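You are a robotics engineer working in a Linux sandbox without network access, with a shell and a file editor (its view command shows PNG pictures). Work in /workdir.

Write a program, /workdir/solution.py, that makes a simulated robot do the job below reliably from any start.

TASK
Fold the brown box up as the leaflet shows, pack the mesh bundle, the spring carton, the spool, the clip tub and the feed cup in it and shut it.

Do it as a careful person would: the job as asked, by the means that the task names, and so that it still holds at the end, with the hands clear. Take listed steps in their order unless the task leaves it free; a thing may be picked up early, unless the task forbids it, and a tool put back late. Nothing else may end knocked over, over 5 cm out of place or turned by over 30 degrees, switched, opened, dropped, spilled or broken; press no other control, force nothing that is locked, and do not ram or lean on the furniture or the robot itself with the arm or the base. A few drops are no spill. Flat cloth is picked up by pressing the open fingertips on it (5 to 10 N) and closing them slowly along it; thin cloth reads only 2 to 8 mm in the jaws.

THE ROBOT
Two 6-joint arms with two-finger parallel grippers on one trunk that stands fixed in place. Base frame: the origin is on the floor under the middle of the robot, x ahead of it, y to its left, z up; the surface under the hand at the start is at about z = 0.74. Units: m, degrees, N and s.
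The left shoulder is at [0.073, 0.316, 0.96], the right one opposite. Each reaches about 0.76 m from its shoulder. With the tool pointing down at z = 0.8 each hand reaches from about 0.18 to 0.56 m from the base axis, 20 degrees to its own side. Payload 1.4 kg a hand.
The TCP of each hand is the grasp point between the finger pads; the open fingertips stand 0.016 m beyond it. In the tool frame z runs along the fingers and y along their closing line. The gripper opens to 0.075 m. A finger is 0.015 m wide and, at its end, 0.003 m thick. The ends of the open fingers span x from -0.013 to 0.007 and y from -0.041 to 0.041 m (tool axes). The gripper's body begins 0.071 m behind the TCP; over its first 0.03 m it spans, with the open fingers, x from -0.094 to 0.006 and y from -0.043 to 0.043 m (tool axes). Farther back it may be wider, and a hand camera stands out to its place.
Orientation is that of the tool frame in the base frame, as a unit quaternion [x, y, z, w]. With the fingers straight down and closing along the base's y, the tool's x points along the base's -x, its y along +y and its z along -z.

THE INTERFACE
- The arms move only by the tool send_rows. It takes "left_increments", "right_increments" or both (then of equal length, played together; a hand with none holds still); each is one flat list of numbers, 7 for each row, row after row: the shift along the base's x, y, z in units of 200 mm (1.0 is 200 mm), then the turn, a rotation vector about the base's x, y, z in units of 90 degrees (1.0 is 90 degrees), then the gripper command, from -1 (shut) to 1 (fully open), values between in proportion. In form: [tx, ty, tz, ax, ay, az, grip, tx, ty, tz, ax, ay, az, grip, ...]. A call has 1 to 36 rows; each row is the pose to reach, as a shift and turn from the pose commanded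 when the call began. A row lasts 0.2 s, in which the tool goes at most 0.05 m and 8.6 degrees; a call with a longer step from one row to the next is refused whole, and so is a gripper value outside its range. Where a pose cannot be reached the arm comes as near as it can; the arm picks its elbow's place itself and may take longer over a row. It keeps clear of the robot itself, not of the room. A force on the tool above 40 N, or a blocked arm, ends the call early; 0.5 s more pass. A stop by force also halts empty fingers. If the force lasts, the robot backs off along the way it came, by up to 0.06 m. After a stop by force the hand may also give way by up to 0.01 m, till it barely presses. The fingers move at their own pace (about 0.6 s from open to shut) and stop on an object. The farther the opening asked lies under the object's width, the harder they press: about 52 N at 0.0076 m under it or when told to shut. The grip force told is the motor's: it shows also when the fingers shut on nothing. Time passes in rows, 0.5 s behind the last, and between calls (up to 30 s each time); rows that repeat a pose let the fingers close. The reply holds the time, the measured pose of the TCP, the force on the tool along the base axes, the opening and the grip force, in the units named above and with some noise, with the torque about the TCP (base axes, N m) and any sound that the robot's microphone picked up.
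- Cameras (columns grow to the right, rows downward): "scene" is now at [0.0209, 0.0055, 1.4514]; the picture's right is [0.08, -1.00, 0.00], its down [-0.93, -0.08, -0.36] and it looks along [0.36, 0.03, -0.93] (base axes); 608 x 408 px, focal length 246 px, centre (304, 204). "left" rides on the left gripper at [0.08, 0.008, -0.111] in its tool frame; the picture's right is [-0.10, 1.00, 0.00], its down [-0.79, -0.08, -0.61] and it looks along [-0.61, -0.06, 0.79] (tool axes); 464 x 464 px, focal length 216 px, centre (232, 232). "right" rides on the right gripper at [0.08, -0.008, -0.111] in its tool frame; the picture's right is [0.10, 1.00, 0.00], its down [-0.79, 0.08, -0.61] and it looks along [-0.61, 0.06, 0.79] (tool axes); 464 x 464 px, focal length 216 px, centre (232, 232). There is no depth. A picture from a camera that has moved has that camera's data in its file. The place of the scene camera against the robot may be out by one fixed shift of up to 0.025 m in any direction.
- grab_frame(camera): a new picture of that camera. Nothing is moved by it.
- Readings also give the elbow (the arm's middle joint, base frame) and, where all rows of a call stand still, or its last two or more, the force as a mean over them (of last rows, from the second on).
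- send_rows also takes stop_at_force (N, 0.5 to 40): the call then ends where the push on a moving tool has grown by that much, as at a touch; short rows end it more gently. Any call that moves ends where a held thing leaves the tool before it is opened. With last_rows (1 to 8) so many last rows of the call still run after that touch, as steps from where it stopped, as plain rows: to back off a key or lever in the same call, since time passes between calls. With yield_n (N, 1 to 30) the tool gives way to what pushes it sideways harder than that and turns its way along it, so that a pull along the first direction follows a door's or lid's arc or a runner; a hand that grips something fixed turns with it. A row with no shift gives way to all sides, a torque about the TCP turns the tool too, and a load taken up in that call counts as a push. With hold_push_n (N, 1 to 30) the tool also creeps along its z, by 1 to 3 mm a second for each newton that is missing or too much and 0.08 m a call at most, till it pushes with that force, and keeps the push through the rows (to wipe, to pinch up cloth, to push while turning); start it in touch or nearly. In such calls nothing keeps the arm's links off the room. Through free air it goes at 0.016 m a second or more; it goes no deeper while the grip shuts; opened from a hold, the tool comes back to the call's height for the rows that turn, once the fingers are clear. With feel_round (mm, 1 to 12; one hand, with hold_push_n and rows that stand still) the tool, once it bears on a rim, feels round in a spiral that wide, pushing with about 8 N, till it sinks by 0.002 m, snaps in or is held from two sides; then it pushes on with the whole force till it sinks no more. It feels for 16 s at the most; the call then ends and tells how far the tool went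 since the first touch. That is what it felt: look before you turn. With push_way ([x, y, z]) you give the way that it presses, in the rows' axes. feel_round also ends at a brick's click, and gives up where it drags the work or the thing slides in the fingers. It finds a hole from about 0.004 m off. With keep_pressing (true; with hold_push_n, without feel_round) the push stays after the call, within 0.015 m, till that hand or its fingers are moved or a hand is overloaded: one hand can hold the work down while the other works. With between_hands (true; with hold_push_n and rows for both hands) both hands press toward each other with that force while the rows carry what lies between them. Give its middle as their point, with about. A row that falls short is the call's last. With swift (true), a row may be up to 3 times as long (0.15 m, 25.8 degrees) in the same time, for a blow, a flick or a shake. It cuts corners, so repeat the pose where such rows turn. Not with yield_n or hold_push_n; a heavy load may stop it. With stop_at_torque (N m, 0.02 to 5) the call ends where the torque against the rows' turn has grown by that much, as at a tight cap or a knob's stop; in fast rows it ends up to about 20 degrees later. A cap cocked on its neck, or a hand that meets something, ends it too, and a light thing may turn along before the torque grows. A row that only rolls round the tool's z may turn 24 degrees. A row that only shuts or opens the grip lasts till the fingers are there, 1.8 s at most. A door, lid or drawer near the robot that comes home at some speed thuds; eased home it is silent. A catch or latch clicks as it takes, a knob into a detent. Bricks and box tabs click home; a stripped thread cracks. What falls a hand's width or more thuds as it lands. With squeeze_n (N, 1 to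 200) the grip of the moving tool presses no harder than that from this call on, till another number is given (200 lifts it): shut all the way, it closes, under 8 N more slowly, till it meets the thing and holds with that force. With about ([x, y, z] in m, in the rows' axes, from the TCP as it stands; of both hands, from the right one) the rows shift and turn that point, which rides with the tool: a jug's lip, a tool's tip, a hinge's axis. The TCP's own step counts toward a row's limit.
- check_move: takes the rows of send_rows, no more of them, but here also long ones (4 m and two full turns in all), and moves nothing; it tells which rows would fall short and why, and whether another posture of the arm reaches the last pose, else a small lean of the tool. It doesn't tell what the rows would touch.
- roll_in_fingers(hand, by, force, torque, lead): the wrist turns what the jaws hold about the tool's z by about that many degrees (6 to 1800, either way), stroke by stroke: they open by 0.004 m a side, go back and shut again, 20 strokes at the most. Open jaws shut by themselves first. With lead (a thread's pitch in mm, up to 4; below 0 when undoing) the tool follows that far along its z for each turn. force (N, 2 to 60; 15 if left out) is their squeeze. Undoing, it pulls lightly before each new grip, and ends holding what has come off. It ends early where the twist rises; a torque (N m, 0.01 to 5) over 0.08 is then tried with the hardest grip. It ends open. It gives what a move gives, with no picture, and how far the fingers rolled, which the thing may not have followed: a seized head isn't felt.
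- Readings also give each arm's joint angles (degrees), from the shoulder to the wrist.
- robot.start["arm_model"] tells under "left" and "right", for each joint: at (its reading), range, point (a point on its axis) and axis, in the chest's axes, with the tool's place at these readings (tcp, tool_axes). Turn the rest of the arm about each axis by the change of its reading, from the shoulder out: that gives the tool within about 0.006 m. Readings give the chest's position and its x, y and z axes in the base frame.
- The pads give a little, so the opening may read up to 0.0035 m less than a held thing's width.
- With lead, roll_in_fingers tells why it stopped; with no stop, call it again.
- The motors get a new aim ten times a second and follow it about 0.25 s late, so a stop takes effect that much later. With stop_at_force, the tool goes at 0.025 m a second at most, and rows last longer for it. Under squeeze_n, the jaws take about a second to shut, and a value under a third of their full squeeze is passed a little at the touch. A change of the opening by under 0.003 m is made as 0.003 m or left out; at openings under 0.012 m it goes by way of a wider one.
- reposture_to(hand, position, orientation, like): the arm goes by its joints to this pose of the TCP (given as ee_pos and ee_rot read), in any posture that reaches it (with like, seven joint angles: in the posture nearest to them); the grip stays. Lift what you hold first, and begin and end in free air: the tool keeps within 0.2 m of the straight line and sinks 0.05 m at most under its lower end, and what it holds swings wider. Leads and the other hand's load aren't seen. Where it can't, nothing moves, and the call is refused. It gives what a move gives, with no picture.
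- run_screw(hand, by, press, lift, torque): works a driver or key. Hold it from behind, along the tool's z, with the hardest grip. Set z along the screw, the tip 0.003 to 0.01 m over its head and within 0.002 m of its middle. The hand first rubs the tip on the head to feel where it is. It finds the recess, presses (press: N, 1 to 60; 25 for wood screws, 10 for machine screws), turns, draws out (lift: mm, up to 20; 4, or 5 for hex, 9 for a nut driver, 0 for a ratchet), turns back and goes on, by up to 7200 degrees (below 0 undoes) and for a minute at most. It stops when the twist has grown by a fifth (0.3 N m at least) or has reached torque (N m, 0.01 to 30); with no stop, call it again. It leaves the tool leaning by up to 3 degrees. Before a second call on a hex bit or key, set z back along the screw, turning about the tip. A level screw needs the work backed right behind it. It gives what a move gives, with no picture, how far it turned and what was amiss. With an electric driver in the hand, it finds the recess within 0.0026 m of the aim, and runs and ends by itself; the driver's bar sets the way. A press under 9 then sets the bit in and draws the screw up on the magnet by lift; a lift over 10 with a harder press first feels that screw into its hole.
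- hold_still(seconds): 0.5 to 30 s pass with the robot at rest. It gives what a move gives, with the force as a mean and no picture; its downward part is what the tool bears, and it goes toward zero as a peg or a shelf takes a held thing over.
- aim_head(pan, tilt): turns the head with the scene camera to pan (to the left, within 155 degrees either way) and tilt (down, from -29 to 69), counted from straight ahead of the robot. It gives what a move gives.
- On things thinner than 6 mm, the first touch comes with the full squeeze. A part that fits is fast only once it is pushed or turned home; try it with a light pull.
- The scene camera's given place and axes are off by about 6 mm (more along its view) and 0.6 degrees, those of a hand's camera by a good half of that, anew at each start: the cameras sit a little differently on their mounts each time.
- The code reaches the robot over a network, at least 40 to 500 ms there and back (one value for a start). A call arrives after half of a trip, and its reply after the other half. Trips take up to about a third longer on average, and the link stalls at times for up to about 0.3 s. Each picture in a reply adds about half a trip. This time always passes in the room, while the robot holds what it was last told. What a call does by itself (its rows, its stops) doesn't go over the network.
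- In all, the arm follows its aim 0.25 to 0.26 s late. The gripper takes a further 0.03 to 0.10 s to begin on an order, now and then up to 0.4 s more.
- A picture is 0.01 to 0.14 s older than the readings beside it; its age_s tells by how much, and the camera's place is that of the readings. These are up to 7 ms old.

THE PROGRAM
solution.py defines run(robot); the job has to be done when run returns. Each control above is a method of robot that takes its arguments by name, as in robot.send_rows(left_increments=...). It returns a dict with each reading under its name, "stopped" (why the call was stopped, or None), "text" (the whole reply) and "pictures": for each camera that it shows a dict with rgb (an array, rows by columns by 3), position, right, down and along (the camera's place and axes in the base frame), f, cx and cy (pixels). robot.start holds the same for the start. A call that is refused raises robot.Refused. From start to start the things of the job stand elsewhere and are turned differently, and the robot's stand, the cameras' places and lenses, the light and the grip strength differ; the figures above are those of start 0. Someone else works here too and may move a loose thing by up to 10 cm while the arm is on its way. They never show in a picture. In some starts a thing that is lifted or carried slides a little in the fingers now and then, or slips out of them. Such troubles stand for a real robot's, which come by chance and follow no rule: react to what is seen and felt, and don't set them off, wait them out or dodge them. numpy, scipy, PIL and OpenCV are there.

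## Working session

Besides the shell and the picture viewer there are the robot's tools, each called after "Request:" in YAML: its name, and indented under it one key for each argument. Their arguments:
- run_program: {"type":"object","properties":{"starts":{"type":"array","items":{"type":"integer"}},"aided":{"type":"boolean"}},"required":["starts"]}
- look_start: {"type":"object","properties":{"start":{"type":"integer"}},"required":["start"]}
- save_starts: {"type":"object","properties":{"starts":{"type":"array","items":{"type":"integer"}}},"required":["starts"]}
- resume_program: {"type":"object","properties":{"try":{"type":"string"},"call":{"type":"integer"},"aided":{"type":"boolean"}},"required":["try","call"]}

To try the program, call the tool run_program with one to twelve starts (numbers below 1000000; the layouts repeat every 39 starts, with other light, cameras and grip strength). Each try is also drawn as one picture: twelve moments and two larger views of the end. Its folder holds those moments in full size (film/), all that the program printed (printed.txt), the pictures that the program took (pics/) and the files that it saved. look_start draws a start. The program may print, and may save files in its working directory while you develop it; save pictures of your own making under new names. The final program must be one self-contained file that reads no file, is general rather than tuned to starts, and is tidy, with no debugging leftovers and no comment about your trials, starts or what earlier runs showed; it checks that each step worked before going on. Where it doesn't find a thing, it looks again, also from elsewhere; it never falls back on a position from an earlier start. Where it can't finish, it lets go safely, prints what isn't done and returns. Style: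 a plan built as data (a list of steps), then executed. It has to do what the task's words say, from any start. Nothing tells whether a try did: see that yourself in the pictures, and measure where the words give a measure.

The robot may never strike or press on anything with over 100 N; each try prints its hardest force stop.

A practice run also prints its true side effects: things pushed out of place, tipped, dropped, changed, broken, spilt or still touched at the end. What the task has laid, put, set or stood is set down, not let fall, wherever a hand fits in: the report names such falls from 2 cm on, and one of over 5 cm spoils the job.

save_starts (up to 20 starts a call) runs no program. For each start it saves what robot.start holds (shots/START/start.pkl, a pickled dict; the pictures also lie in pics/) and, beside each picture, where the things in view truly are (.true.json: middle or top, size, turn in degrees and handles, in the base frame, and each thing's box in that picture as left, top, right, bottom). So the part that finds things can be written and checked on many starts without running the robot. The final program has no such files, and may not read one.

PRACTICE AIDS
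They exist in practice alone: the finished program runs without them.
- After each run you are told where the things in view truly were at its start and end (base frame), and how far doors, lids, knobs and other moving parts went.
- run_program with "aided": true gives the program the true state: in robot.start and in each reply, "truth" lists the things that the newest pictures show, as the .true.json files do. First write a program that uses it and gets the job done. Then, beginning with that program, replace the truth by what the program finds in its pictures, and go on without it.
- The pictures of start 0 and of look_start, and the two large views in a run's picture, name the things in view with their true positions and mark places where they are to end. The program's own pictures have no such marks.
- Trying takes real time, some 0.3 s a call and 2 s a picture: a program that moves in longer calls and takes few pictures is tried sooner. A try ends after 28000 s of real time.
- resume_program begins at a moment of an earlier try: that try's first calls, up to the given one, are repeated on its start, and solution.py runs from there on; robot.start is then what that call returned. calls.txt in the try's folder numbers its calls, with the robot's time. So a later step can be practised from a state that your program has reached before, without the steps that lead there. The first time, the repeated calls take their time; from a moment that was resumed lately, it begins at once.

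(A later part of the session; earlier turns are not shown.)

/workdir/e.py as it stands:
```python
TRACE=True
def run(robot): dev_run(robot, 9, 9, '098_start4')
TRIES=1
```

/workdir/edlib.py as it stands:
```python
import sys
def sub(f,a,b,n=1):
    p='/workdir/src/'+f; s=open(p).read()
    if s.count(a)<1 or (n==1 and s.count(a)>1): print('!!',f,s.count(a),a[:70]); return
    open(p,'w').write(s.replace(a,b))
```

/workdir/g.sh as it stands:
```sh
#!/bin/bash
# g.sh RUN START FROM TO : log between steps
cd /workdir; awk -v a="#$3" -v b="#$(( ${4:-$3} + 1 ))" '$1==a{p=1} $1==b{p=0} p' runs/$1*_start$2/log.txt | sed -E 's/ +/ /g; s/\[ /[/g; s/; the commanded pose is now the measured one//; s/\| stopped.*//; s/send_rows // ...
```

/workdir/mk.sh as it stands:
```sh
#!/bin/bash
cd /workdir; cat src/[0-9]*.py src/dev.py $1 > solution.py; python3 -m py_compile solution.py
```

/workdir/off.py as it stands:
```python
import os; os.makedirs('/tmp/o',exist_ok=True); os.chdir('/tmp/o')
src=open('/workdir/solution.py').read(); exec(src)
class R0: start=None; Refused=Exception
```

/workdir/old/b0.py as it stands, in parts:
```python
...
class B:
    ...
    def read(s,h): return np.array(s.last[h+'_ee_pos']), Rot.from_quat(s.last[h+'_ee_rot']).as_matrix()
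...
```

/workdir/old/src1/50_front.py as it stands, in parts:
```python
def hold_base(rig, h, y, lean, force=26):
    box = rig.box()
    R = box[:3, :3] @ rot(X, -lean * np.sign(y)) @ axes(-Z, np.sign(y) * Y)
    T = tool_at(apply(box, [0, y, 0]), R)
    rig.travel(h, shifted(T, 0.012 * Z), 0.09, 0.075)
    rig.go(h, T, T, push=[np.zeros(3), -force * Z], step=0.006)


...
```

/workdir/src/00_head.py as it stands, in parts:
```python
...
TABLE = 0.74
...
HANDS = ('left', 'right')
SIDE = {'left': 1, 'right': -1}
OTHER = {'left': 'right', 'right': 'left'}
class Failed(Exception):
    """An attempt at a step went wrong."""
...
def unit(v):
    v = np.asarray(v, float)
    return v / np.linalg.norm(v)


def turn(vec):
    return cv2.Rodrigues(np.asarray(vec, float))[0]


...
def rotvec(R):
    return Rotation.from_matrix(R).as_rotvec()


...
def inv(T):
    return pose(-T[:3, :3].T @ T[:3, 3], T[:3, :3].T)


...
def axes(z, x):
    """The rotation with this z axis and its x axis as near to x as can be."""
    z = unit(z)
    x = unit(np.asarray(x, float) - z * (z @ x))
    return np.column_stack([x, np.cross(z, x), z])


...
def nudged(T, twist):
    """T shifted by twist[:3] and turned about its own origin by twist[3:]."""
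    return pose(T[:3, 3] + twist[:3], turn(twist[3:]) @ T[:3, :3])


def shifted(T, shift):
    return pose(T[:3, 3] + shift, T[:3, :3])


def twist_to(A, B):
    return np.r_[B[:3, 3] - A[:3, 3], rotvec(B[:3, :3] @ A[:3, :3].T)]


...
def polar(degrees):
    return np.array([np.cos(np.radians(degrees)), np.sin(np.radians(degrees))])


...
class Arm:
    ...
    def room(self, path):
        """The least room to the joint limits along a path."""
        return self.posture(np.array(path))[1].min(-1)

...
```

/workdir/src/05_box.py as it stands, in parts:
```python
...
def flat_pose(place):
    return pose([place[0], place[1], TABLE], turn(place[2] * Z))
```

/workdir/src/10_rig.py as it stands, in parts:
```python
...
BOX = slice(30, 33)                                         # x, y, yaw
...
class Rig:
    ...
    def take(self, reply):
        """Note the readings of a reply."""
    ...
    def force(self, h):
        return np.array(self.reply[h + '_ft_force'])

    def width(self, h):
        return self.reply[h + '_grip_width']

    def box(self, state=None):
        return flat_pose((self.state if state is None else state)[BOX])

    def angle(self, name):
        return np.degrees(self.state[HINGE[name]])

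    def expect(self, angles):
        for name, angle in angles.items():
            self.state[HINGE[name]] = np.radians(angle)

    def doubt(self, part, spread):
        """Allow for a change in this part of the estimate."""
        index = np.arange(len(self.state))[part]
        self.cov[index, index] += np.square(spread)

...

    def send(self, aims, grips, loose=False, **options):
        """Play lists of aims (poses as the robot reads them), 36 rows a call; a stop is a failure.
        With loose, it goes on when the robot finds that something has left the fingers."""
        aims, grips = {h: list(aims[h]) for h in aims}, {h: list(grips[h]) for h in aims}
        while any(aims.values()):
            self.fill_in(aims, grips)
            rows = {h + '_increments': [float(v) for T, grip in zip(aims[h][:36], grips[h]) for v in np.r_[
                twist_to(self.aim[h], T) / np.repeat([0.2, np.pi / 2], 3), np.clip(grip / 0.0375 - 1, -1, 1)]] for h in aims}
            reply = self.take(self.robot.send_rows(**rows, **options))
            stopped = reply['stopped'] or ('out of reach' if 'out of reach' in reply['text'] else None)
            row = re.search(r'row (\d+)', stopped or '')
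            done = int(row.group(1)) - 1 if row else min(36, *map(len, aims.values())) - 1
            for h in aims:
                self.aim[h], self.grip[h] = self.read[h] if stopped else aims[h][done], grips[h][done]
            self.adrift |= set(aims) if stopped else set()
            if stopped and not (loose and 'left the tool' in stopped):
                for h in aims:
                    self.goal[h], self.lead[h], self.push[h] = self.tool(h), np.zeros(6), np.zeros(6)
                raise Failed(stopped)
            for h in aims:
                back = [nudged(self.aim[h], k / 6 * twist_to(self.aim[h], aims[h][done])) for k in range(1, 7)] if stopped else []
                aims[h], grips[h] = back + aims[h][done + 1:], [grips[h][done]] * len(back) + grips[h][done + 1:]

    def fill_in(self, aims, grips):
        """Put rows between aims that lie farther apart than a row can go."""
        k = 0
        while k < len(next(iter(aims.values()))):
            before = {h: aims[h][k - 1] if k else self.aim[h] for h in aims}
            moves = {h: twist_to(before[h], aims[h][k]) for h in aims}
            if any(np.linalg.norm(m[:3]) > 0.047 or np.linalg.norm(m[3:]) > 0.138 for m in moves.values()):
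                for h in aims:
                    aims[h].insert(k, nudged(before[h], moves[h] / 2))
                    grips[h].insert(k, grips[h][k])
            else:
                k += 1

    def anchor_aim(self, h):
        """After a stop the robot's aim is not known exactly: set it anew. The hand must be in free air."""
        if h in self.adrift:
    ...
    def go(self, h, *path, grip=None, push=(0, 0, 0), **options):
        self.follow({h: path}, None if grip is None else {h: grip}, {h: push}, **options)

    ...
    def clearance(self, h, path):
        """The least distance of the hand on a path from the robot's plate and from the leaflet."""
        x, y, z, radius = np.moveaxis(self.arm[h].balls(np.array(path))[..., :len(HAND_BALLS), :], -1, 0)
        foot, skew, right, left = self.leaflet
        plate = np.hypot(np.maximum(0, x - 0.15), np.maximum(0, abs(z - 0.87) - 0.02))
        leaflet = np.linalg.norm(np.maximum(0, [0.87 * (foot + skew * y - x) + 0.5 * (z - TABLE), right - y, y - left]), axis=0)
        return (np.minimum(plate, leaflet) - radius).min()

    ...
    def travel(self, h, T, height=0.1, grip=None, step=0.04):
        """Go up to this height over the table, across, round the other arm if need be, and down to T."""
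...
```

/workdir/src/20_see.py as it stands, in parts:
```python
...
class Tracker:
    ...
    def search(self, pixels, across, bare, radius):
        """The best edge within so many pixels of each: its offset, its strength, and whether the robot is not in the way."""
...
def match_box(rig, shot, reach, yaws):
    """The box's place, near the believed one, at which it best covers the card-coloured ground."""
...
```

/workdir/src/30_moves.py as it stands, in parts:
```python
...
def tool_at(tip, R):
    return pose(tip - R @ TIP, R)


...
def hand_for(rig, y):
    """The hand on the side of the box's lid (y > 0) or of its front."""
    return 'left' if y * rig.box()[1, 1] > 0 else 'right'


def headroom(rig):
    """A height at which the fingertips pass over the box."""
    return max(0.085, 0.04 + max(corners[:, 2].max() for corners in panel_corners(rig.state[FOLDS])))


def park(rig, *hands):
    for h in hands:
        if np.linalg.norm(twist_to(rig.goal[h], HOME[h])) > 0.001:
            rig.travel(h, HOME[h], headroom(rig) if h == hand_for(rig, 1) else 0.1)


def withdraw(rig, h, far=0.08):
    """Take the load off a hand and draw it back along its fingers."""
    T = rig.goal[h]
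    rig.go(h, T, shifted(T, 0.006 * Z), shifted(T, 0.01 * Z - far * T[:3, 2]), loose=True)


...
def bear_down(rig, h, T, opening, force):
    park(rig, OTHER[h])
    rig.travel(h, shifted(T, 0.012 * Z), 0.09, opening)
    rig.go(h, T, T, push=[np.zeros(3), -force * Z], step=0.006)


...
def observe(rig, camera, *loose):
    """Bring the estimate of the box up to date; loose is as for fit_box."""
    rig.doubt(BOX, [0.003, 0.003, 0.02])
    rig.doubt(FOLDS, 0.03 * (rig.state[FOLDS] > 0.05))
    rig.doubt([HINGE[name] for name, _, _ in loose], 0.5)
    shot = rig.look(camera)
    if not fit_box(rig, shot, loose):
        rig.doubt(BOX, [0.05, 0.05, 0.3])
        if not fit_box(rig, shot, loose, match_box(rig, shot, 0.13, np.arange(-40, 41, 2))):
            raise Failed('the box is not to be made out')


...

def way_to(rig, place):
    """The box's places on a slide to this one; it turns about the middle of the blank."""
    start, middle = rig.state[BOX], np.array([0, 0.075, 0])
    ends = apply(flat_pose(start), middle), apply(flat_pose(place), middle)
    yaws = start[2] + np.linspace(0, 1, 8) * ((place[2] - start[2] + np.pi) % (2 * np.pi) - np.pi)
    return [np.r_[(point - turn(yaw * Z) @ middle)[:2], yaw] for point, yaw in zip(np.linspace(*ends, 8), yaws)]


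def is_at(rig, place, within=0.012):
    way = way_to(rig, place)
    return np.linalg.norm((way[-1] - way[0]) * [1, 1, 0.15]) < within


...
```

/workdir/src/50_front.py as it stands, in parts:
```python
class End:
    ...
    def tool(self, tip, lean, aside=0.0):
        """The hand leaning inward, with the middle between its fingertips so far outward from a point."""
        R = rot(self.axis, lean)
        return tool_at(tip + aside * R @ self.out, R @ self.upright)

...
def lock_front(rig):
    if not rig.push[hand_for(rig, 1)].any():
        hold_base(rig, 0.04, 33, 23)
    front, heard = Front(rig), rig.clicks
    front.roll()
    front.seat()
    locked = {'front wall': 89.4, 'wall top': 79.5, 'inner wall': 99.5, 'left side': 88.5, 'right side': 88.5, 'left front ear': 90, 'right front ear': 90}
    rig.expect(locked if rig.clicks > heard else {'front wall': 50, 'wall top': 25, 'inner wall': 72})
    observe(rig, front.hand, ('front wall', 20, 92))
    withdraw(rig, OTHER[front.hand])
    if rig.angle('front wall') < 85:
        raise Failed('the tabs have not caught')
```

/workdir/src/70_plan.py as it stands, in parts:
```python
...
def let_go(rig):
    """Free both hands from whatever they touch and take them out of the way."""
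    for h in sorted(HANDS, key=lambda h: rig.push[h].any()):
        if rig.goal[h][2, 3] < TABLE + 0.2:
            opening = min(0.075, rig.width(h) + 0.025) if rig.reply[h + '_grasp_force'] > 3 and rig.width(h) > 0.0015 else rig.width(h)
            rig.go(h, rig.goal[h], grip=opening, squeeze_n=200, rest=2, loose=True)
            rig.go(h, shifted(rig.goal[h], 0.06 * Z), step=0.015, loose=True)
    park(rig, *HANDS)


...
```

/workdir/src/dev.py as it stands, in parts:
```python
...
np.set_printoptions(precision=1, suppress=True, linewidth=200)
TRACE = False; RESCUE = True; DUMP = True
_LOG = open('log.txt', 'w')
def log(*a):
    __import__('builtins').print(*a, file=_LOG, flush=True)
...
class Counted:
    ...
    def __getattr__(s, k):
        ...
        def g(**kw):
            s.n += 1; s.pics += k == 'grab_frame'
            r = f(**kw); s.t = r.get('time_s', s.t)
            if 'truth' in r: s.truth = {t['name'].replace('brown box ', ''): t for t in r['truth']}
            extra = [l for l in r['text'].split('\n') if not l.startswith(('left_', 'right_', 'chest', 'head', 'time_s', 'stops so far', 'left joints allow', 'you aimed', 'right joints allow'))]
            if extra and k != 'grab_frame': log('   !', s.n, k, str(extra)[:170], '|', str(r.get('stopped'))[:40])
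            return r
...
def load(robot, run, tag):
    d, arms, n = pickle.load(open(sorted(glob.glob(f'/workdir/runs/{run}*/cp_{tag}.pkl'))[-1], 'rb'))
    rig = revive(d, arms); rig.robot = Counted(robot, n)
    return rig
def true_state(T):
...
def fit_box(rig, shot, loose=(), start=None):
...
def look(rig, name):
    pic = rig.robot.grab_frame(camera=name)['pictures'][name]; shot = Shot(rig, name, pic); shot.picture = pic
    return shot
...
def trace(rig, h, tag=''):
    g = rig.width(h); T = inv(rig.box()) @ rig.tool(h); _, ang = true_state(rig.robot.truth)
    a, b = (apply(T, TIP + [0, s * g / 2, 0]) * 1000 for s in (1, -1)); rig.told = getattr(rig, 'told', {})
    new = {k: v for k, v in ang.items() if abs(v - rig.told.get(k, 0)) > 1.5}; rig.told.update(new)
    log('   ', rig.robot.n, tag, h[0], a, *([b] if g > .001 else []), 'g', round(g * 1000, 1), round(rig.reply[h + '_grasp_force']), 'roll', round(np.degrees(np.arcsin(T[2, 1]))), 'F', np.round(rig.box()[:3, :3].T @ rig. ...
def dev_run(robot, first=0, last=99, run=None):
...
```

```bash
cd /workdir && python3 - <<'E'
exec(open('/workdir/edlib.py').read())
s=open('src/30_moves.py').read()
i=s.index('def is_at(rig')
s=s[:i]+'''def is_at(rig, place, within):
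    way = way_to(rig, place)
    return np.linalg.norm((way[-1] - way[0]) * [1, 1, 0.15]) < within


def drag_box(rig, place, force=15):
    """Slide the box under two fingertips. It turns only while it moves, so a turn on the spot goes out and back."""
    way = [flat_pose(p) for p in way_to(rig, place)]
    spots = [(x, y) for y in (0.03, 0.2, -0.02) for x in (0, 0.035, -0.035)]
    holds = [(h, tool_at(np.array([*spot, 0]), axes(-Z, [*polar(a), 0]))) for spot in spots for h in HANDS for a in range(0, 360, 45)
             if a % 180 == 0 or spot[0] == 0 or rig.angle('left side') < 5]
    h, hold = max(holds, key=lambda c: min(10, rig.arm[c[0]].room([B @ c[1] for B in way]), 500 * rig.clearance(c[0], [B @ c[1] for B in way])))
    park(rig, OTHER[h])
    rig.travel(h, shifted(way[0] @ hold, 0.06 * Z), headroom(rig), 0.075)
    observe(rig, h)
    way = [flat_pose(p) for p in way_to(rig, place)]
    bear_down(rig, h, way[0] @ hold, 0.075, force)
    level, hold = way[0] @ hold, inv(way[0]) @ rig.tool(h)
    path = [B @ hold for B in way]
    whole = twist_to(path[0], path[-1])
    if np.linalg.norm(whole[:2]) < 0.4 * abs(whole[5]):
        path = [shifted(T, 0.009 * swing * SIDE[h] * Y) for T, swing in zip(path, (0, 1.3, 2.6, 4, 3, 2, 1, 0))]
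    friction, ahead, tilt = 0.25 * force, 0.0, rotvec(level[:3, :3] @ path[0][:3, :3].T) * [1, 1, 0]
    for T in path[1:] + path[-1:] * 2:
        shift = twist_to(rig.tool(h), T)[:3] * [1, 1, 0]
        if np.linalg.norm(shift) > 0.003:
            push = friction * unit(shift) - force * Z
            rig.go(h, rig.goal[h], nudged(T, np.r_[0, 0, 0, tilt + ahead * Z]), push=push, step=0.012)
            miss = twist_to(rig.tool(h), T)
            friction, ahead = np.clip(friction + 150 * miss[:3] @ unit(shift), 1, 0.55 * force), np.clip(ahead + 0.6 * miss[5], -0.06, 0.06)
    moved = rig.tool(h) @ inv(hold)
    rig.state[BOX] = moved[0, 3], moved[1, 3], np.arctan2(moved[1, 0], moved[0, 0])
    rig.go(h, rig.tool(h), push=-force * Z, rest=0, step=0.006)
    withdraw(rig, h, 0.06)
    observe(rig, h)


def slide_box(rig, where):
    """Bring the box to the place that where tells."""
    for within in (0.013, 0.013, 0.018):
        if not is_at(rig, where(rig), within):
            drag_box(rig, where(rig))
    if not is_at(rig, where(rig), 0.028):
        raise Failed('the box does not follow')
'''
open('src/30_moves.py','w').write(s)
sub('70_plan.py', s[:0]+'''    for h in sorted(HANDS, key=lambda h: rig.push[h].any()):
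        if rig.goal[h][2, 3] < TABLE + 0.2:
            opening = min(0.075, rig.width(h) + 0.025) if rig.reply[h + '_grasp_force'] > 3 and rig.width(h) > 0.0015 else rig.width(h)
            rig.go(h, rig.goal[h], grip=opening, squeeze_n=200, rest=2, loose=True)
            rig.go(h, shifted(rig.goal[h], 0.06 * Z), step=0.015, loose=True)
    park(rig, *HANDS)
''', '''    for h in sorted(HANDS, key=lambda h: rig.push[h].any()) * 2:
        with contextlib.suppress(Failed, rig.robot.Refused):
            if rig.goal[h][2, 3] < TABLE + 0.09:
                opening = min(0.075, rig.width(h) + 0.03) if rig.width(h) > 0.0015 or not rig.push[h].any() else 0.0
                rig.go(h, rig.goal[h], grip=opening, push=rig.push[h], squeeze_n=200, rest=3, loose=True)
                rig.go(h, rig.goal[h], shifted(rig.goal[h], 0.06 * Z), step=0.012, loose=True)
            park(rig, h)
''')
E
printf "TRACE=True\ndef run(robot): dev_run(robot, 9, 9, '098_start14')\nTRIES=1\n" > e.py && ./mk.sh e.py
```

```text
(no output)
```

Request:
resume_program:
  try: "098_start14"
  call: 115
  aided: true

```text
start 14: the program ran to its end; ended at 280 s after 31 calls; force stops 0; side effects: none; picture: runs/102_start14/film.png
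truly, at the start (base frame, m): brown box middle [0.508, 0.057, 0.741], turned -169.0 degrees; mesh bundle middle [0.644, 0.272, 0.75], turned -153.0 degrees; brown box inside top [0.508, 0.056, 0.743], turned -169.0 degrees; spring carton middle [0.545, -0.431, 0.753], turned -179.0 degrees; spool middle [0.781, 0.284, 0.752], turned -92.0 degrees; clip tub middle [0.519, 0.432, 0.754], turned 72.0 degrees; feed cup middle [0.347, -0.256, 0.755], turned -164.0 degrees; brown box right front ear middle [0.376, 0.144, 0.741], turned to -0.0 degrees (shut 90.0, open 0.0); brown box right back ear middle [0.418, -0.07, 0.741], turned to 0.0 degrees (shut 90.0, open 0.0); brown box inner wall middle [0.477, 0.212, 0.741], turned to 0.0 degrees (shut 90.0, open 0.0); brown box right lid wing middle [0.448, -0.173, 0.741], turned to 0.0 degrees (shut 90.0, open 0.0); brown box wall top middle [0.482, 0.188, 0.741], turned to -0.0 degrees (shut 90.0, open 0.0); brown box front wall middle [0.487, 0.164, 0.741], turned to -0.0 degrees (shut 90.0, open 0.0); brown box right side middle [0.397, 0.035, 0.741], turned to 0.0 degrees (shut 90.0, open 0.0); brown box back wall middle [0.529, -0.049, 0.741], turned to -0.0 degrees (shut 90.0, open 0.0); brown box lid middle [0.549, -0.15, 0.741], turned to 0.0 degrees (shut 90.0, open 0.0)
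truly, at the end (base frame, m): brown box middle [0.407, 0.115, 0.741], turned -176.0 degrees; brown box inside top [0.407, 0.114, 0.743], turned -176.0 degrees; spring carton middle [0.416, -0.38, 0.753], turned -179.0 degrees; feed cup middle [0.502, -0.382, 0.755], turned -179.0 degrees; brown box back wall middle [0.414, 0.007, 0.742], turned to 0.1 degrees (shut 90.0, open 0.0); brown box left side middle [0.52, 0.123, 0.742], turned to 0.3 degrees (shut 90.0, open 0.0); brown box right side middle [0.294, 0.108, 0.742], turned to 0.4 degrees (shut 90.0, open 0.0); brown box left back ear middle [0.526, 0.015, 0.742], turned to 0.3 degrees (shut 90.0, open 0.0); brown box right back ear middle [0.301, 0.001, 0.742], turned to 0.4 degrees (shut 90.0, open 0.0); brown box front wall middle [0.4, 0.223, 0.742], turned to 0.2 degrees (shut 90.0, open 0.0); brown box wall top middle [0.398, 0.248, 0.742], turned to 0.0 degrees (shut 90.0, open 0.0); brown box left front ear middle [0.512, 0.233, 0.742], turned to 0.0 degrees (shut 90.0, open 0.0); brown box right front ear middle [0.287, 0.218, 0.742], turned to 0.0 degrees (shut 90.0, open 0.0); brown box lid middle [0.42, -0.096, 0.742], turned to -0.1 degrees (shut 90.0, open 0.0); brown box inner wall middle [0.396, 0.273, 0.742], turned to 0.0 degrees (shut 90.0, open 0.0); brown box left lid wing middle [0.524, -0.092, 0.742], turned to 0.0 degrees (shut 90.0, open 0.0)
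truly, parts that move: brown box right front ear turns from 90 (shut) to 0 (open) degrees: -0 at the start, -0 to -0 on the way, 0 at the end; brown box right back ear turns from 90 (shut) to 0 (open) degrees: 0 at the start, 0 to 0.4 on the way, 0.4 at the end; brown box inner wall turns from 90 (shut) to 0 (open) degrees: 0 at the start, 0 to 0 on the way, 0 at the end; brown box right lid wing turns from 90 (shut) to 0 (open) degrees: 0 at the start, 0 to 0 on the way, 0 at the end; brown box wall top turns from 90 (shut) to 0 (open) degrees: -0 at the start, -0 to -0 on the way, 0 at the end; brown box front wall turns from 90 (shut) to 0 (open) degrees: -0 at the start, -0 to 0.2 on the way, 0.2 at the end; brown box right side turns from 90 (shut) to 0 (open) degrees: 0 at the start, 0 to 0.4 on the way, 0.4 at the end; brown box back wall turns from 90 (shut) to 0 (open) degrees: -0 at the start, -0 to 0.1 on the way, 0.1 at the end
```

```bash
cd /workdir && ./g.sh 102 14 9 9; printf "def run(robot): dev_run(robot, 15, 40, '098_start0')\nTRIES=2\n" > e.py && ./mk.sh e.py
```

```text
#9 square the blank @115 t0
 116 r [386.3 401.6 233.1] [400.2 474.9 233.3] g 74.6 0 0 F [-3 1 1]
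 117 l [63.4 5.1 62. ] [10.7 58.4 62.1] g 75.0 0 0 F [-2 1 2]
 118 l 150 0.95 (516 55 191) e[8 -2 -0.3]
 119 l [63.8 6.1 12.3] [11.1 59.5 12.1] g 75.0 0 0 F [7 -5 1]
 120 l [63.4 4.8 -0. ] [10.8 58.1 -0.1] g 74.8 0 0 F [-1 2 16]
 121 l [72.6 -4.7 -0.2] [21.4 49.2 1.2] g 74.4 0 -1 F [-7 6 14]
 122 l [86.6 -19.5 -0.6] [37.1 36.1 -0.3] g 74.4 0 0 F [-7 5 15]
 123 l [102.5 -34.6 -0.2] [55. 22.6 -0.8] g 74.4 0 1 F [-7 6 15]
 124 l [112.7 -44.7 0.2] [66.2 13.4 0.9] g 74.4 0 -1 F [-6 4 14]
 125 l [123.6 -55.7 0.2] [79.1 3.9 0.6] g 74.4 0 0 F [-7 6 15]
 126 l [141.3 -72.4 0.9] [98.7 -11.5 -0.3] g 74.4 0 1 F [-7 4 15]
 127 l [149.2 -79.9 1.1] [107.4 -18.4 1.4] g 74.4 0 0 F [-8 4 15]
 128 l [149.5 -79.2 1.4] [108. -17.3 1.9] g 74.5 0 0 F [-9 3 14]
 129 l [153.6 -82.5 1.2] [112.6 -20.3 0.7] g 74.5 0 0 F [-7 4 14]
 130 l [59.1 6.8 1.6] [6.6 59.9 2.2] g 74.7 0 0 F [0 1 14]
 131 l [64.1 6. 70.9] [11.9 59.9 70. ] g 75.0 0 1 F [1 -1 -3]
 132 l 88 0.94 (418 112 186) e[5 -2 -0.6]
 133 l [1.7 -8.6 59.1] [1.6 66.4 58.9] g 75.0 0 0 F [2 0 1]
 134 l 119 0.97 (420 112 186) e[7 -2 -0.4]
 135 l [-0.5 -9.8 12.1] [-0.2 65.2 12.3] g 75.0 0 0 F [1 0 1]
 136 l [-1. -10.9 1.3] [-0.7 63.9 1.1] g 74.8 0 0 F [3 0 18]
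 137 l [-1.4 -16.7 1.1] [-0.4 57.6 1.4] g 74.4 0 0 F [-1 8 14]
 138 l [-2.4 -29.8 1.4] [0.1 44.6 1.3] g 74.4 0 0 F [-2 8 15]
 139 l [-4. -45.7 1.3] [-0.3 29. 0.4] g 74.8 0 1 F [-3 8 14]
 140 l [-2.9 -40.5 1.5] [1.4 34.3 1.4] g 74.9 0 0 F [1 -8 13]
 141 l [0.6 -29.3 1.6] [6.5 45.4 1.8] g 75.0 0 0 F [1 -7 14]
 142 l [2.7 -18.6 1.4] [9.4 56.1 1.7] g 75.0 0 0 F [0 -8 15]
 143 l [4.9 -9.2 1.4] [13. 65.2 1.6] g 74.9 0 0 F [1 -7 15]
 144 l [-0.9 -12.8 1.1] [-0.6 62.1 0.7] g 74.9 0 0 F [-4 2 15]
 145 l [0.3 -11.6 69.1] [0.7 63.4 69.2] g 75.0 0 0 F [0 0 -2]
 146 l 95 0.95 (412 114 -177) e[6 -2 -0.7]
#end @146 t279 pics 4
```

Request:
resume_program:
  try: "098_start0"
  call: 309
  aided: true

```text
start 0: the program ran to its end; ended at 1048 s after 179 calls; force stops 0; side effects: none; picture: runs/103_start0/film.png
truly, at the start (base frame, m): brown box middle [0.38, 0.136, 0.741], turned -176.0 degrees; mesh bundle middle [0.323, 0.534, 0.75], turned 56.0 degrees; brown box inside top [0.38, 0.134, 0.743], turned -176.0 degrees; spring carton middle [0.298, -0.258, 0.753], turned 9.0 degrees; spool middle [0.361, 0.371, 0.752], turned 5.0 degrees; clip tub middle [0.489, 0.439, 0.754], turned 139.0 degrees; feed cup middle [0.405, -0.374, 0.755], turned 1.0 degrees; brown box right back ear middle [0.275, 0.021, 0.741], turned to 0.0 degrees (shut 90.0, open 0.0); brown box right lid wing middle [0.291, -0.085, 0.741], turned to 0.0 degrees (shut 90.0, open 0.0); brown box back wall middle [0.387, 0.028, 0.741], turned to -0.0 degrees (shut 90.0, open 0.0); brown box lid middle [0.394, -0.075, 0.741], turned to 0.0 degrees (shut 90.0, open 0.0); brown box right side middle [0.267, 0.128, 0.741], turned to 0.0 degrees (shut 90.0, open 0.0); brown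 box lid flap middle [0.401, -0.173, 0.741], turned to 0.0 degrees (shut 90.0, open 0.0); brown box left lid wing middle [0.498, -0.071, 0.741], turned to 0.0 degrees (shut 90.0, open 0.0); brown box left back ear middle [0.5, 0.036, 0.741], turned to 0.0 degrees (shut 90.0, open 0.0); brown box right front ear middle [0.26, 0.238, 0.741], turned to -0.0 degrees (shut 90.0, open 0.0)
truly, at the end (base frame, m): brown box middle [0.398, 0.11, 0.741], turned 174.0 degrees; mesh bundle middle [0.323, 0.534, 0.75], turned 56.0 degrees; brown box inside top [0.398, 0.109, 0.743], turned 174.0 degrees; spring carton middle [0.483, -0.392, 0.753], turned -1.0 degrees; spool middle [0.437, 0.384, 0.752], turned -10.0 degrees; clip tub middle [0.489, 0.439, 0.754], turned 139.0 degrees; feed cup middle [0.376, -0.401, 0.755], turned 16.0 degrees; brown box wall top middle [0.406, 0.193, 0.785], turned to 78.7 degrees (shut 90.0, open 0.0); brown box front wall middle [0.406, 0.197, 0.763], turned to 89.4 degrees (shut 90.0, open 0.0); brown box inner wall middle [0.406, 0.19, 0.765], turned to 100.2 degrees (shut 90.0, open 0.0); brown box lid flap middle [0.367, -0.198, 0.742], turned to 0.1 degrees (shut 90.0, open 0.0); brown box right side middle [0.306, 0.119, 0.763], turned to 88.7 degrees (shut 90.0, open 0.0); brown box right lid wing middle [0.274, -0.093, 0.742], turned to 0.2 degrees (shut 90.0, open 0.0)
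truly, parts that move: brown box right back ear turns from 90 (shut) to 0 (open) degrees: 0 at the start, -5.5 to 0 on the way, -5.5 at the end; brown box right lid wing turns from 90 (shut) to 0 (open) degrees: 0 at the start, 0 to 0.2 on the way, 0.2 at the end; brown box back wall turns from 90 (shut) to 0 (open) degrees: -0 at the start, -0.1 to 2.8 on the way, -0 at the end; brown box lid turns from 90 (shut) to 0 (open) degrees: 0 at the start, -0.2 to 0.1 on the way, -0.2 at the end; brown box right side turns from 90 (shut) to 0 (open) degrees: 0 at the start, 0 to 92.2 on the way, 88.7 at the end; brown box lid flap turns from 90 (shut) to 0 (open) degrees: 0 at the start, 0 to 0.1 on the way, 0.1 at the end; brown box left lid wing turns from 90 (shut) to 0 (open) degrees: 0 at the start, 0 to 0.2 on the way, 0.2 at the end; brown box left back ear turns from 90 (shut) to 0 (open) degrees: 0 at the start, 0 to 1.1 on the way, 0.9 at the end
```

```bash
cd /workdir && ./g.sh 103 0 15 40
```

```text
#15 crease the inner wall @309 t0
 314 l 197 0.8 (381 108 182) e[-2 3 1.0] IW=23/24
 330 l 157 0.9 (384 109 182) e[1 3 0.8] IW=70/69
#16 straighten the far side @331 t747
 334 l 72 0.88 (388 111 182) e[4 5 0.9] LS=75/74
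 345 l 80 0.82 (390 112 182) e[4 7 0.7] LS=81/81
#17 straighten the near side @345 t779
 347 l 104 0.91 (388 109 182) e[2 4 1.2] RS=77/74 RBE=0/-5
 358 l 104 0.94 (387 108 182) e[3 3 1.3] RS=83/81 RBE=0/-5
#18 raise the front wall @358 t803
 lag 361 123 20 25.0
 363 l 105 0.62 (384 110 182) e[-0 4 1.0] RBE=0/-5 LS=86/81
 377 l 136 0.95 (384 110 182) e[0 5 1.0] FW=18/21 IW=68/63 RBE=0/-5 LS=86/81
#19 the inner wall over and lock its tabs @377 t846
 ! 428 ['heard: click, click'] | None
 431 l 134 0.91 (393 115 178) e[0 1 0.6] FW=85/89 WT=81/81 IW=102/98 RS=86/89 RFE=90/90 RBE=0/-6 LS=89/89
 PRINT the inner wall over and lock its tabs: the tabs have not caught
 435 s 452 0.94 (396 118 178) e[4 4 0.8] RS=84/89
 lag 437 124 20 24.0
 ! 461 ['stopped in row 4 (left hand): the held thing left the tool'] 
 ! 480 ['stopped in row 4 (left hand): the arm was blocked'] 
 PRINT the inner wall over and lock its tabs: stopped in row 4 (left hand): the arm was blocked
 lag 486 147 23 2.0
 lag 487 135 22 1.0
 lag 488 147 23 2.0
 PRINT Not done: the inner wall over and lock its tabs; square the box; turn the back ears in; fold the far lid wing; fold the near lid wing; fold the lid flap; bring the
#end @488 t1047 pics 10
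```

```bash
cd /workdir && tail -14 runs/103_start0/calls.txt | cut -c1-200; ./v.py 103 2 1.2 363 431
```

```text
475 1015.5 s send_rows
476 1017.4 s send_rows
477 1019.3 s send_rows
478 1021.1 s send_rows
479 1023.1 s send_rows
480 1024.9 s send_rows
481 1026.7 s send_rows
482 1029.2 s send_rows
483 1030.3 s send_rows
484 1031.4 s reposture_to
485 1035.1 s send_rows
486 1036.8 s send_rows
487 1040.7 s send_rows
488 1047.4 s send_rows
```

View /workdir/pics/m.png

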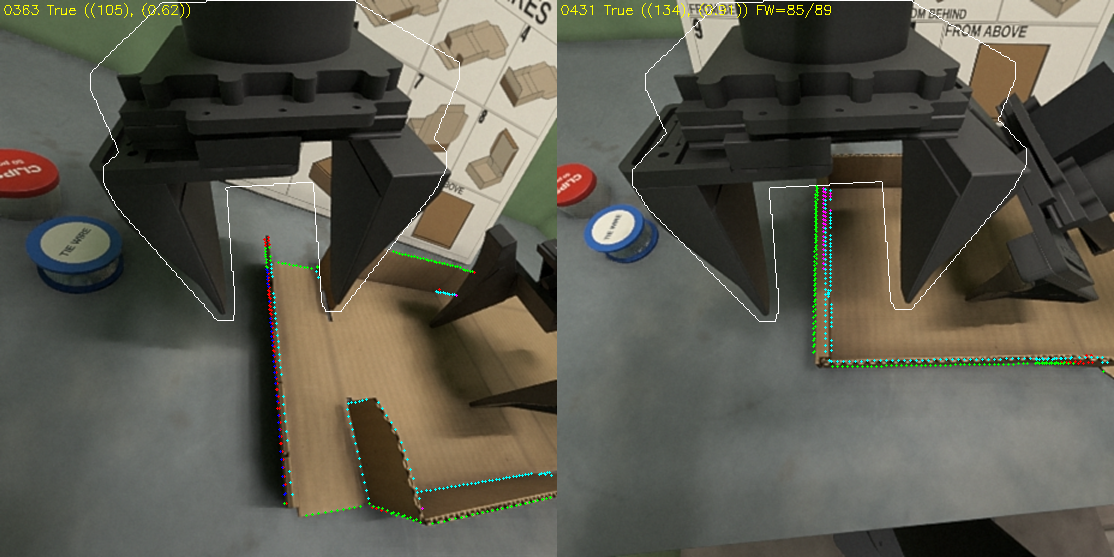

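```bash
cd /workdir && python3 - <<'E'
exec(open('/workdir/edlib.py').read())
sub('50_front.py', "if rig.angle('front wall') < 85:", "if rig.angle('front wall') < 75:")
sub('30_moves.py', '''    if not fit_box(rig, shot, loose):
        rig.doubt(BOX, [0.05, 0.05, 0.3])
        if not fit_box(rig, shot, loose, match_box(rig, shot, 0.13, np.arange(-40, 41, 2))):
            raise Failed('the box is not to be made out')
''', '''    if fit_box(rig, shot, loose):
        return
    rig.doubt(BOX, [0.05, 0.05, 0.3])
    wide = shot if camera == 'scene' else rig.look('scene')
    found = fit_box(rig, wide, loose, match_box(rig, wide, 0.13, np.arange(-40, 41, 2)))
    if camera != 'scene':
        found |= fit_box(rig, shot, loose) or not found and fit_box(rig, shot, loose, match_box(rig, shot, 0.1, np.arange(-20, 21, 2)))
    if not found:
        raise Failed('the box is not to be made out')
''')
sub('30_moves.py', '''    way = [flat_pose(p) for p in way_to(rig, place)]
    spots''', '''    way = [flat_pose(p) for p in way_to(rig, place, 1.4)]
    spots''')
sub('30_moves.py', '''    way = [flat_pose(p) for p in way_to(rig, place)]
    bear_down''', '''    way = [flat_pose(p) for p in way_to(rig, place, 1.4)]
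    bear_down''')
sub('30_moves.py', '''def way_to(rig, place):
    """The box's places on a slide to this one; it turns about the middle of the blank."""''', '''def way_to(rig, place, overturn=1.0):
    """The box's places on a slide to this one; it turns about the middle of the blank."""''')
sub('30_moves.py', '''    return [np.r_[(point - turn(yaw * Z) @ middle)[:2], yaw] for point''', '''    return [np.r_[(point - turn(yaw * Z) @ middle)[:2], yaw + (overturn - 1) * (yaw - start[2])] for point''')
sub('30_moves.py', '''    moved = rig.tool(h) @ inv(hold)
    rig.state[BOX] = moved[0, 3], moved[1, 3], np.arctan2(moved[1, 0], moved[0, 0])
''', '''    rig.state[BOX] = *(rig.tool(h) @ inv(hold))[:2, 3], way_to(rig, place)[-1][2]
    rig.doubt(BOX, [0.005, 0.005, 0.2 * whole[5]])
''')
sub('30_moves.py', '''    """Slide the box under two fingertips. It turns only while it moves, so a turn on the spot goes out and back."""''','''    """Slide the box under two fingertips. It turns less than they do, and only while it moves,
    so a turn on the spot goes out and back."""''')
sub('dev.py', "            if extra and k != 'grab_frame'", "            if r.get('stopped'): log('   !!', [np.round(r[h + '_ft_force']) for h in HANDS], RAW and r['text'][-700:])\n            if extra and k != 'grab_frame'")
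sub('dev.py', "TRACE = False;", "TRACE = False; RAW = '';")
E
cat > e.py <<'E'
def run(robot):
    rig = load(robot, '103_start0', 19)
    rig.expect({'front wall': 89.4, 'wall top': 79.5, 'inner wall': 99.5, 'left side': 88.5, 'right side': 88.5, 'left front ear': 90, 'right front ear': 90})
    log(robot.start['text'])
E
./mk.sh e.py; grep -n "aimed" -r runs/0[0-9][0-9]*/log.txt runs/0[0-9][0-9]*/printed.txt | head -3 | cut -c1-600; printf "RAW=1\ndef run(robot): dev_run(robot, 19, 40, '103_start0')\nTRIES=2\n" > e.py && ./mk.sh e.py
```

```text
(no output)
```

Request:
resume_program:
  try: "103_start0"
  call: 377
  aided: true

```text
start 0: the program ran to its end; ended at 1035 s after 108 calls; force stops 1, the hardest at 40 N; side effects: none; picture: runs/104_start0/film.png
truly, at the start (base frame, m): brown box middle [0.38, 0.136, 0.741], turned -176.0 degrees; mesh bundle middle [0.323, 0.534, 0.75], turned 56.0 degrees; brown box inside top [0.38, 0.134, 0.743], turned -176.0 degrees; spring carton middle [0.298, -0.258, 0.753], turned 9.0 degrees; spool middle [0.361, 0.371, 0.752], turned 5.0 degrees; clip tub middle [0.489, 0.439, 0.754], turned 139.0 degrees; feed cup middle [0.405, -0.374, 0.755], turned 1.0 degrees; brown box right back ear middle [0.275, 0.021, 0.741], turned to 0.0 degrees (shut 90.0, open 0.0); brown box right lid wing middle [0.291, -0.085, 0.741], turned to 0.0 degrees (shut 90.0, open 0.0); brown box back wall middle [0.387, 0.028, 0.741], turned to -0.0 degrees (shut 90.0, open 0.0); brown box lid middle [0.394, -0.075, 0.741], turned to 0.0 degrees (shut 90.0, open 0.0); brown box right side middle [0.267, 0.128, 0.741], turned to 0.0 degrees (shut 90.0, open 0.0); brown box lid flap middle [0.401, -0.173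, 0.741], turned to 0.0 degrees (shut 90.0, open 0.0); brown box left lid wing middle [0.498, -0.071, 0.741], turned to 0.0 degrees (shut 90.0, open 0.0); brown box left back ear middle [0.5, 0.036, 0.741], turned to 0.0 degrees (shut 90.0, open 0.0); brown box right front ear middle [0.26, 0.238, 0.741], turned to -0.0 degrees (shut 90.0, open 0.0)
truly, at the end (base frame, m): brown box middle [0.385, 0.11, 0.741], turned -179.0 degrees; mesh bundle middle [0.323, 0.534, 0.75], turned 56.0 degrees; brown box inside top [0.385, 0.108, 0.743], turned -179.0 degrees; spring carton middle [0.483, -0.392, 0.753], turned -1.0 degrees; spool middle [0.437, 0.384, 0.752], turned -10.0 degrees; clip tub middle [0.489, 0.439, 0.754], turned 139.0 degrees; feed cup middle [0.376, -0.401, 0.755], turned 16.0 degrees; brown box wall top middle [0.383, 0.194, 0.785], turned to 79.6 degrees (shut 90.0, open 0.0); brown box front wall middle [0.383, 0.197, 0.763], turned to 89.4 degrees (shut 90.0, open 0.0); brown box inner wall middle [0.384, 0.19, 0.765], turned to 99.3 degrees (shut 90.0, open 0.0); brown box lid flap middle [0.389, -0.2, 0.742], turned to 0.1 degrees (shut 90.0, open 0.0); brown box right side middle [0.293, 0.109, 0.763], turned to 88.8 degrees (shut 90.0, open 0.0); brown box right lid wing middle [0.284, -0.106, 0.742], turned to 0.2 degrees (shut 90.0, open 0.0)
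truly, parts that move: brown box right back ear turns from 90 (shut) to 0 (open) degrees: 0 at the start, -5.5 to 0 on the way, -5.5 at the end; brown box right lid wing turns from 90 (shut) to 0 (open) degrees: 0 at the start, 0 to 0.2 on the way, 0.2 at the end; brown box back wall turns from 90 (shut) to 0 (open) degrees: -0 at the start, -0.1 to 2.7 on the way, 0 at the end; brown box lid turns from 90 (shut) to 0 (open) degrees: 0 at the start, -0.2 to 0.1 on the way, -0.2 at the end; brown box right side turns from 90 (shut) to 0 (open) degrees: 0 at the start, 0 to 92.2 on the way, 88.8 at the end; brown box lid flap turns from 90 (shut) to 0 (open) degrees: 0 at the start, 0 to 0.1 on the way, 0.1 at the end; brown box left lid wing turns from 90 (shut) to 0 (open) degrees: 0 at the start, 0 to 0.2 on the way, 0.2 at the end; brown box left back ear turns from 90 (shut) to 0 (open) degrees: 0 at the start, 0 to 1.1 on the way, 0.9 at the end
```

```bash
cd /workdir && W=400 ./g.sh 104 0 19 40
```

```text
#19 the inner wall over and lock its tabs @377 t0
 !! [array([4., -2., 1.]), array([1., -1., 4.])] _ee_pos: [0.3858, 0.0542, 0.7568]
right_ee_rot: [0.684, -0.676, -0.207, -0.183]
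right_ft_force: [1.4, -0.6, 3.5]
right_ft_torque: [0.03, -0.17, -0.06]
right_grip_width: 0.0749
right_grasp_force: 0.1
right_joint angles: [42.4, 48.2, 0.0, 90.9, 19.5, 65.5, -43.5]
right_elbow: [0.22, -0.154, 1.136]
left joints allow a turn about the tool's z of: [30.0, -100.0]
chest position: [-0.0002, 0.0, 0.96]
chest axes: [[1.0, 0.0, 0.0001], [0.0, 1.0, 0.0001], [-0.0001, -0.0001, 1.0]]
head pan, tilt: [0.0, 62.1]
stops so far: 1, the hardest at 40 N
stopped in row 2 (right hand): the force on the tool passed its limit at 40 N (the readings are from after the stop)
 ! 415 ['stopped in row 2 (right hand): the force on the tool passed its limit at 40 N (the readings are from after the stop)'] 
 PRINT the inner wall over and lock its tabs: stopped in row 2 (right hand): the force on the tool passed its limit at 40 N (the readings are from after the stop)
 lag 421 133 22 2.0
 lag 423 128 21 2.0
 424 s 266 0.77 (387 111 182) e[3 5 0.7] FW=18/52 WT=0/31 IW=68/71 LFE=88/86
 lag 425 132 21 2.0
 lag 426 133 22 3.0
 !! [array([0., -0., 1.]), array([0., -0., 1.])] 0, 114.6, 34.9, 88.8, 16.9]
left_elbow: [0.2001, 0.2479, 1.1898]
right_ee_pos: [0.3866, 0.0551, 0.7576]
right_ee_rot: [-0.678, 0.683, 0.199, 0.185]
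right_ft_force: [0.4, -0.1, 0.9]
right_ft_torque: [0.04, -0.01, 0.06]
right_grip_width: 0.0749
right_grasp_force: 0.1
right_joint angles: [42.8, 48.1, 0.0, 90.9, 19.2, 66.7, -42.2]
right_elbow: [0.219, -0.1529, 1.136]
left joints allow a turn about the tool's z of: [40.0, -100.0]
chest position: [-0.0001, 0.0001, 0.96]
chest axes: [[1.0, 0.0, 0.0], [0.0, 1.0, 0.0], [0.0, 0.0, 1.0]]
head pan, tilt: [0.0, 62.1]
stops so far: 1, the hardest at 40 N
stopped in row 1 (left hand): the held thing left the tool
 ! 451 ['stopped in row 1 (left hand): the held thing left the tool'] 
 !! [array([0., 1., 1.]), array([-0., -0., -0.])] , 116.3, 31.6, 89.8, 16.3]
left_elbow: [0.2049, 0.2469, 1.1868]
right_ee_pos: [0.3867, 0.0551, 0.7576]
right_ee_rot: [-0.678, 0.683, 0.199, 0.185]
right_ft_force: [-0.3, -0.5, -0.1]
right_ft_torque: [0.0, 0.04, -0.04]
right_grip_width: 0.0749
right_grasp_force: 0.1
right_joint angles: [42.8, 48.1, 0.0, 90.9, 19.2, 66.7, -42.2]
right_elbow: [0.219, -0.1529, 1.136]
left joints allow a turn about the tool's z of: [40.0, -100.0]
chest position: [-0.0001, 0.0001, 0.96]
chest axes: [[1.0, 0.0, 0.0], [0.0, 1.0, 0.0], [0.0, 0.0, 1.0]]
head pan, tilt: [0.0, 62.1]
stops so far: 1, the hardest at 40 N
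stopped in row 1 (left hand): the held thing left the tool
 ! 454 ['stopped in row 1 (left hand): the held thing left the tool'] 
 ! 473 ['heard: click, click'] | None
 476 l 172 0.93 (384 110 182) e[-1 0 0.7] FW=84/89 WT=79/80 IW=101/99 RS=93/89 RFE=90/90 RBE=0/-6 LS=89/89
 ! 477 ['right hand out of reach, approached as far as the arm can: row 8 (row 8: the arm would meet the other arm; short by 0.004 m and 1.0 degrees)'] | None
 PRINT the inner wall over and lock its tabs: out of reach
 PRINT Not done: the inner wall over and lock its tabs; square the box; turn the back ears in; fold the far lid wing; fold the near lid wing; fold the lid flap; bring the box between the hands; raise the back wall; pack the spring carton; pack the mesh bundle; pack the clip tub; pack the feed cup; pack the spool; shut the lid
#end @485 t1035 pics 2
```

```bash
cd /workdir && python3 - <<'E'
exec(open('/workdir/edlib.py').read())
s=open('src/10_rig.py').read()
i=s.index('    def send(self'); j=s.index('    def fill_in')
s=s[:i]+'''    def send(self, aims, grips, loose=False, **options):
        """Play lists of aims (poses as the robot reads them), 36 rows a call. A stop is a failure, unless it is
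        only the other hand's or, with loose, the robot's finding that something has left the fingers."""
        aims, grips, stops = {h: list(aims[h]) for h in aims}, {h: list(grips[h]) for h in aims}, 0
        while any(aims.values()):
            self.fill_in(aims, grips)
            rows = {h + '_increments': [float(v) for T, grip in zip(aims[h][:36], grips[h]) for v in np.r_[
                twist_to(self.aim[h], T) / np.repeat([0.2, np.pi / 2], 3), np.clip(grip / 0.0375 - 1, -1, 1)]] for h in aims}
            reply = self.take(self.robot.send_rows(**rows, **options))
            stopped = reply['stopped'] or ('out of reach' if 'out of reach' in reply['text'] else None)
            row = re.search(r'row (\\d+)', stopped or '')
            done = int(row.group(1)) if row else min(36, *map(len, aims.values()))
            for h in aims:
                self.aim[h], self.grip[h] = aims[h][done - 1], grips[h][done - 1]
                aims[h], grips[h] = aims[h][done:], grips[h][done:]
            if stopped:
                stops += 1
                harmless = loose if 'left the tool' in stopped else ' hand)' in stopped and not any(h + ' hand)' in stopped for h in aims)
                for h, back in self.after_stop(stopped, aims, harmless and stops < 8).items():
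                    if h in aims:
                        aims[h], grips[h] = back + aims[h], [self.grip[h]] * len(back) + grips[h]
                    else:
                        self.send({h: back}, {h: [self.grip[h]] * len(back)})

    def after_stop(self, stopped, moving, carry_on):
        """A stop sets the aims to where the hands are. Tells the ways back to the former aims."""
        ways, self.adrift = {}, set(HANDS)
        for h in HANDS:
            if h in moving or h + ' hand)' in stopped or np.linalg.norm(self.force(h)) < 0.5 * np.linalg.norm(self.push[h][:3]):
                ways[h] = [nudged(self.read[h], k / 6 * twist_to(self.read[h], self.aim[h])) for k in range(1, 7)]
                self.aim[h] = self.read[h]
                if not carry_on:
                    self.goal[h], self.lead[h], self.push[h] = self.tool(h), np.zeros(6), np.zeros(6)
        if not carry_on:
            raise Failed(stopped)
        return ways

'''+s[j:]
open('src/10_rig.py','w').write(s)
sub('dev.py', "log('   !!', [np.round(r[h + '_ft_force']) for h in HANDS], RAW and r['text'][-700:])", "extra.append([int(np.linalg.norm(r[h + '_ft_force'])) for h in HANDS])")
sub('dev.py', "log('   !', s.n, k, str(extra)[:170]", "log('   !', s.n, k, str(extra).replace('(the readings are from after the stop)', '').replace('the force on the tool passed its limit at', '')[:190]")
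sub('dev.py', "T = inv(rig.box()) @ rig.tool(h); _, ang = true_state(rig.robot.truth)", "T = inv(rig.box()) @ rig.tool(h); P, ang = true_state(rig.robot.truth)")
sub('dev.py', "    log('   ', rig.robot.n, tag,", "    if P is not None and np.abs((P - getattr(rig, 'P0', 0)) * [1, 1, 0.15]).max() > 0.0015: rig.P0 = P; tag += ' B%.0f,%.0f,%.1f' % (P[0] * 1e3, P[1] * 1e3, np.degrees(P[2]) % 360)\n    if rig.push[OTHER[h]].any(): tag += ' H%d' % np.linalg.norm(rig.force(OTHER[h]))\n    log('   ', rig.robot.n, tag,")
sub('50_front.py', '''    if not rig.push[hand_for(rig, 1)].any():
        hold_base(rig, 0.04, 33, 23)
    front, heard''', '''    if not rig.push[hand_for(rig, 1)].any():
        observe(rig, 'scene', ('front wall', 10, 92), ('wall top', 0, 85), ('inner wall', 55, 105))
        if rig.angle('front wall') > 75:
            return
        hold_base(rig, 0.04, 33, 23)
    front, heard''')
E
printf "TRACE=1\ndef run(robot): dev_run(robot, 19, 19, '103_start0')\nTRIES=2\n" > e.py && ./mk.sh e.py
```

```text
(no output)
```

Request:
resume_program:
  try: "103_start0"
  call: 377
  aided: true

```text
start 0: the program ran to its end; ended at 941 s after 59 calls; force stops 1, the hardest at 40 N; side effects: none; picture: runs/105_start0/film.png
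truly, at the start (base frame, m): brown box middle [0.38, 0.136, 0.741], turned -176.0 degrees; mesh bundle middle [0.323, 0.534, 0.75], turned 56.0 degrees; brown box inside top [0.38, 0.134, 0.743], turned -176.0 degrees; spring carton middle [0.298, -0.258, 0.753], turned 9.0 degrees; spool middle [0.361, 0.371, 0.752], turned 5.0 degrees; clip tub middle [0.489, 0.439, 0.754], turned 139.0 degrees; feed cup middle [0.405, -0.374, 0.755], turned 1.0 degrees; brown box right back ear middle [0.275, 0.021, 0.741], turned to 0.0 degrees (shut 90.0, open 0.0); brown box right lid wing middle [0.291, -0.085, 0.741], turned to 0.0 degrees (shut 90.0, open 0.0); brown box back wall middle [0.387, 0.028, 0.741], turned to -0.0 degrees (shut 90.0, open 0.0); brown box lid middle [0.394, -0.075, 0.741], turned to 0.0 degrees (shut 90.0, open 0.0); brown box right side middle [0.267, 0.128, 0.741], turned to 0.0 degrees (shut 90.0, open 0.0); brown box lid flap middle [0.401, -0.173, 0.741], turned to 0.0 degrees (shut 90.0, open 0.0); brown box left lid wing middle [0.498, -0.071, 0.741], turned to 0.0 degrees (shut 90.0, open 0.0); brown box left back ear middle [0.5, 0.036, 0.741], turned to 0.0 degrees (shut 90.0, open 0.0); brown box right front ear middle [0.26, 0.238, 0.741], turned to -0.0 degrees (shut 90.0, open 0.0)
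truly, at the end (base frame, m): brown box middle [0.391, 0.113, 0.741], turned 177.0 degrees; mesh bundle middle [0.323, 0.534, 0.75], turned 56.0 degrees; brown box inside top [0.391, 0.112, 0.743], turned 177.0 degrees; spool middle [0.437, 0.384, 0.752], turned -10.0 degrees; clip tub middle [0.489, 0.439, 0.754], turned 139.0 degrees; brown box right front ear middle [0.331, 0.2, 0.764], turned to 89.5 degrees (shut 90.0, open 0.0); brown box wall top middle [0.396, 0.197, 0.785], turned to 80.2 degrees (shut 90.0, open 0.0); brown box back wall middle [0.385, 0.005, 0.742], turned to 0.1 degrees (shut 90.0, open 0.0); brown box inner wall middle [0.396, 0.193, 0.765], turned to 98.7 degrees (shut 90.0, open 0.0); brown box front wall middle [0.396, 0.2, 0.763], turned to 89.4 degrees (shut 90.0, open 0.0); brown box right back ear middle [0.291, 0.011, 0.763], turned to -5.5 degrees (shut 90.0, open 0.0); brown box right side middle [0.299, 0.118, 0.763], turned to 88.9 degrees (shut 90.0, open 0.0); brown box left back ear middle [0.477, 0.001, 0.763], turned to 0.9 degrees (shut 90.0, open 0.0); brown box lid middle [0.38, -0.098, 0.742], turned to -0.1 degrees (shut 90.0, open 0.0); brown box left side middle [0.483, 0.108, 0.763], turned to 88.9 degrees (shut 90.0, open 0.0); brown box right lid wing middle [0.276, -0.095, 0.742], turned to 0.2 degrees (shut 90.0, open 0.0)
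truly, parts that move: brown box right back ear turns from 90 (shut) to 0 (open) degrees: 0 at the start, -5.5 to 0 on the way, -5.5 at the end; brown box right lid wing turns from 90 (shut) to 0 (open) degrees: 0 at the start, 0 to 0.2 on the way, 0.2 at the end; brown box back wall turns from 90 (shut) to 0 (open) degrees: -0 at the start, -0 to 1.3 on the way, 0.1 at the end; brown box lid turns from 90 (shut) to 0 (open) degrees: 0 at the start, -0.4 to 0 on the way, -0.1 at the end; brown box right side turns from 90 (shut) to 0 (open) degrees: 0 at the start, 0 to 88.9 on the way, 88.9 at the end; brown box lid flap turns from 90 (shut) to 0 (open) degrees: 0 at the start, 0 to 0 on the way, 0 at the end; brown box left lid wing turns from 90 (shut) to 0 (open) degrees: 0 at the start, 0 to 0 on the way, 0 at the end; brown box left back ear turns from 90 (shut) to 0 (open) degrees: 0 at the start, 0 to 1 on the way, 0.9 at the end
```

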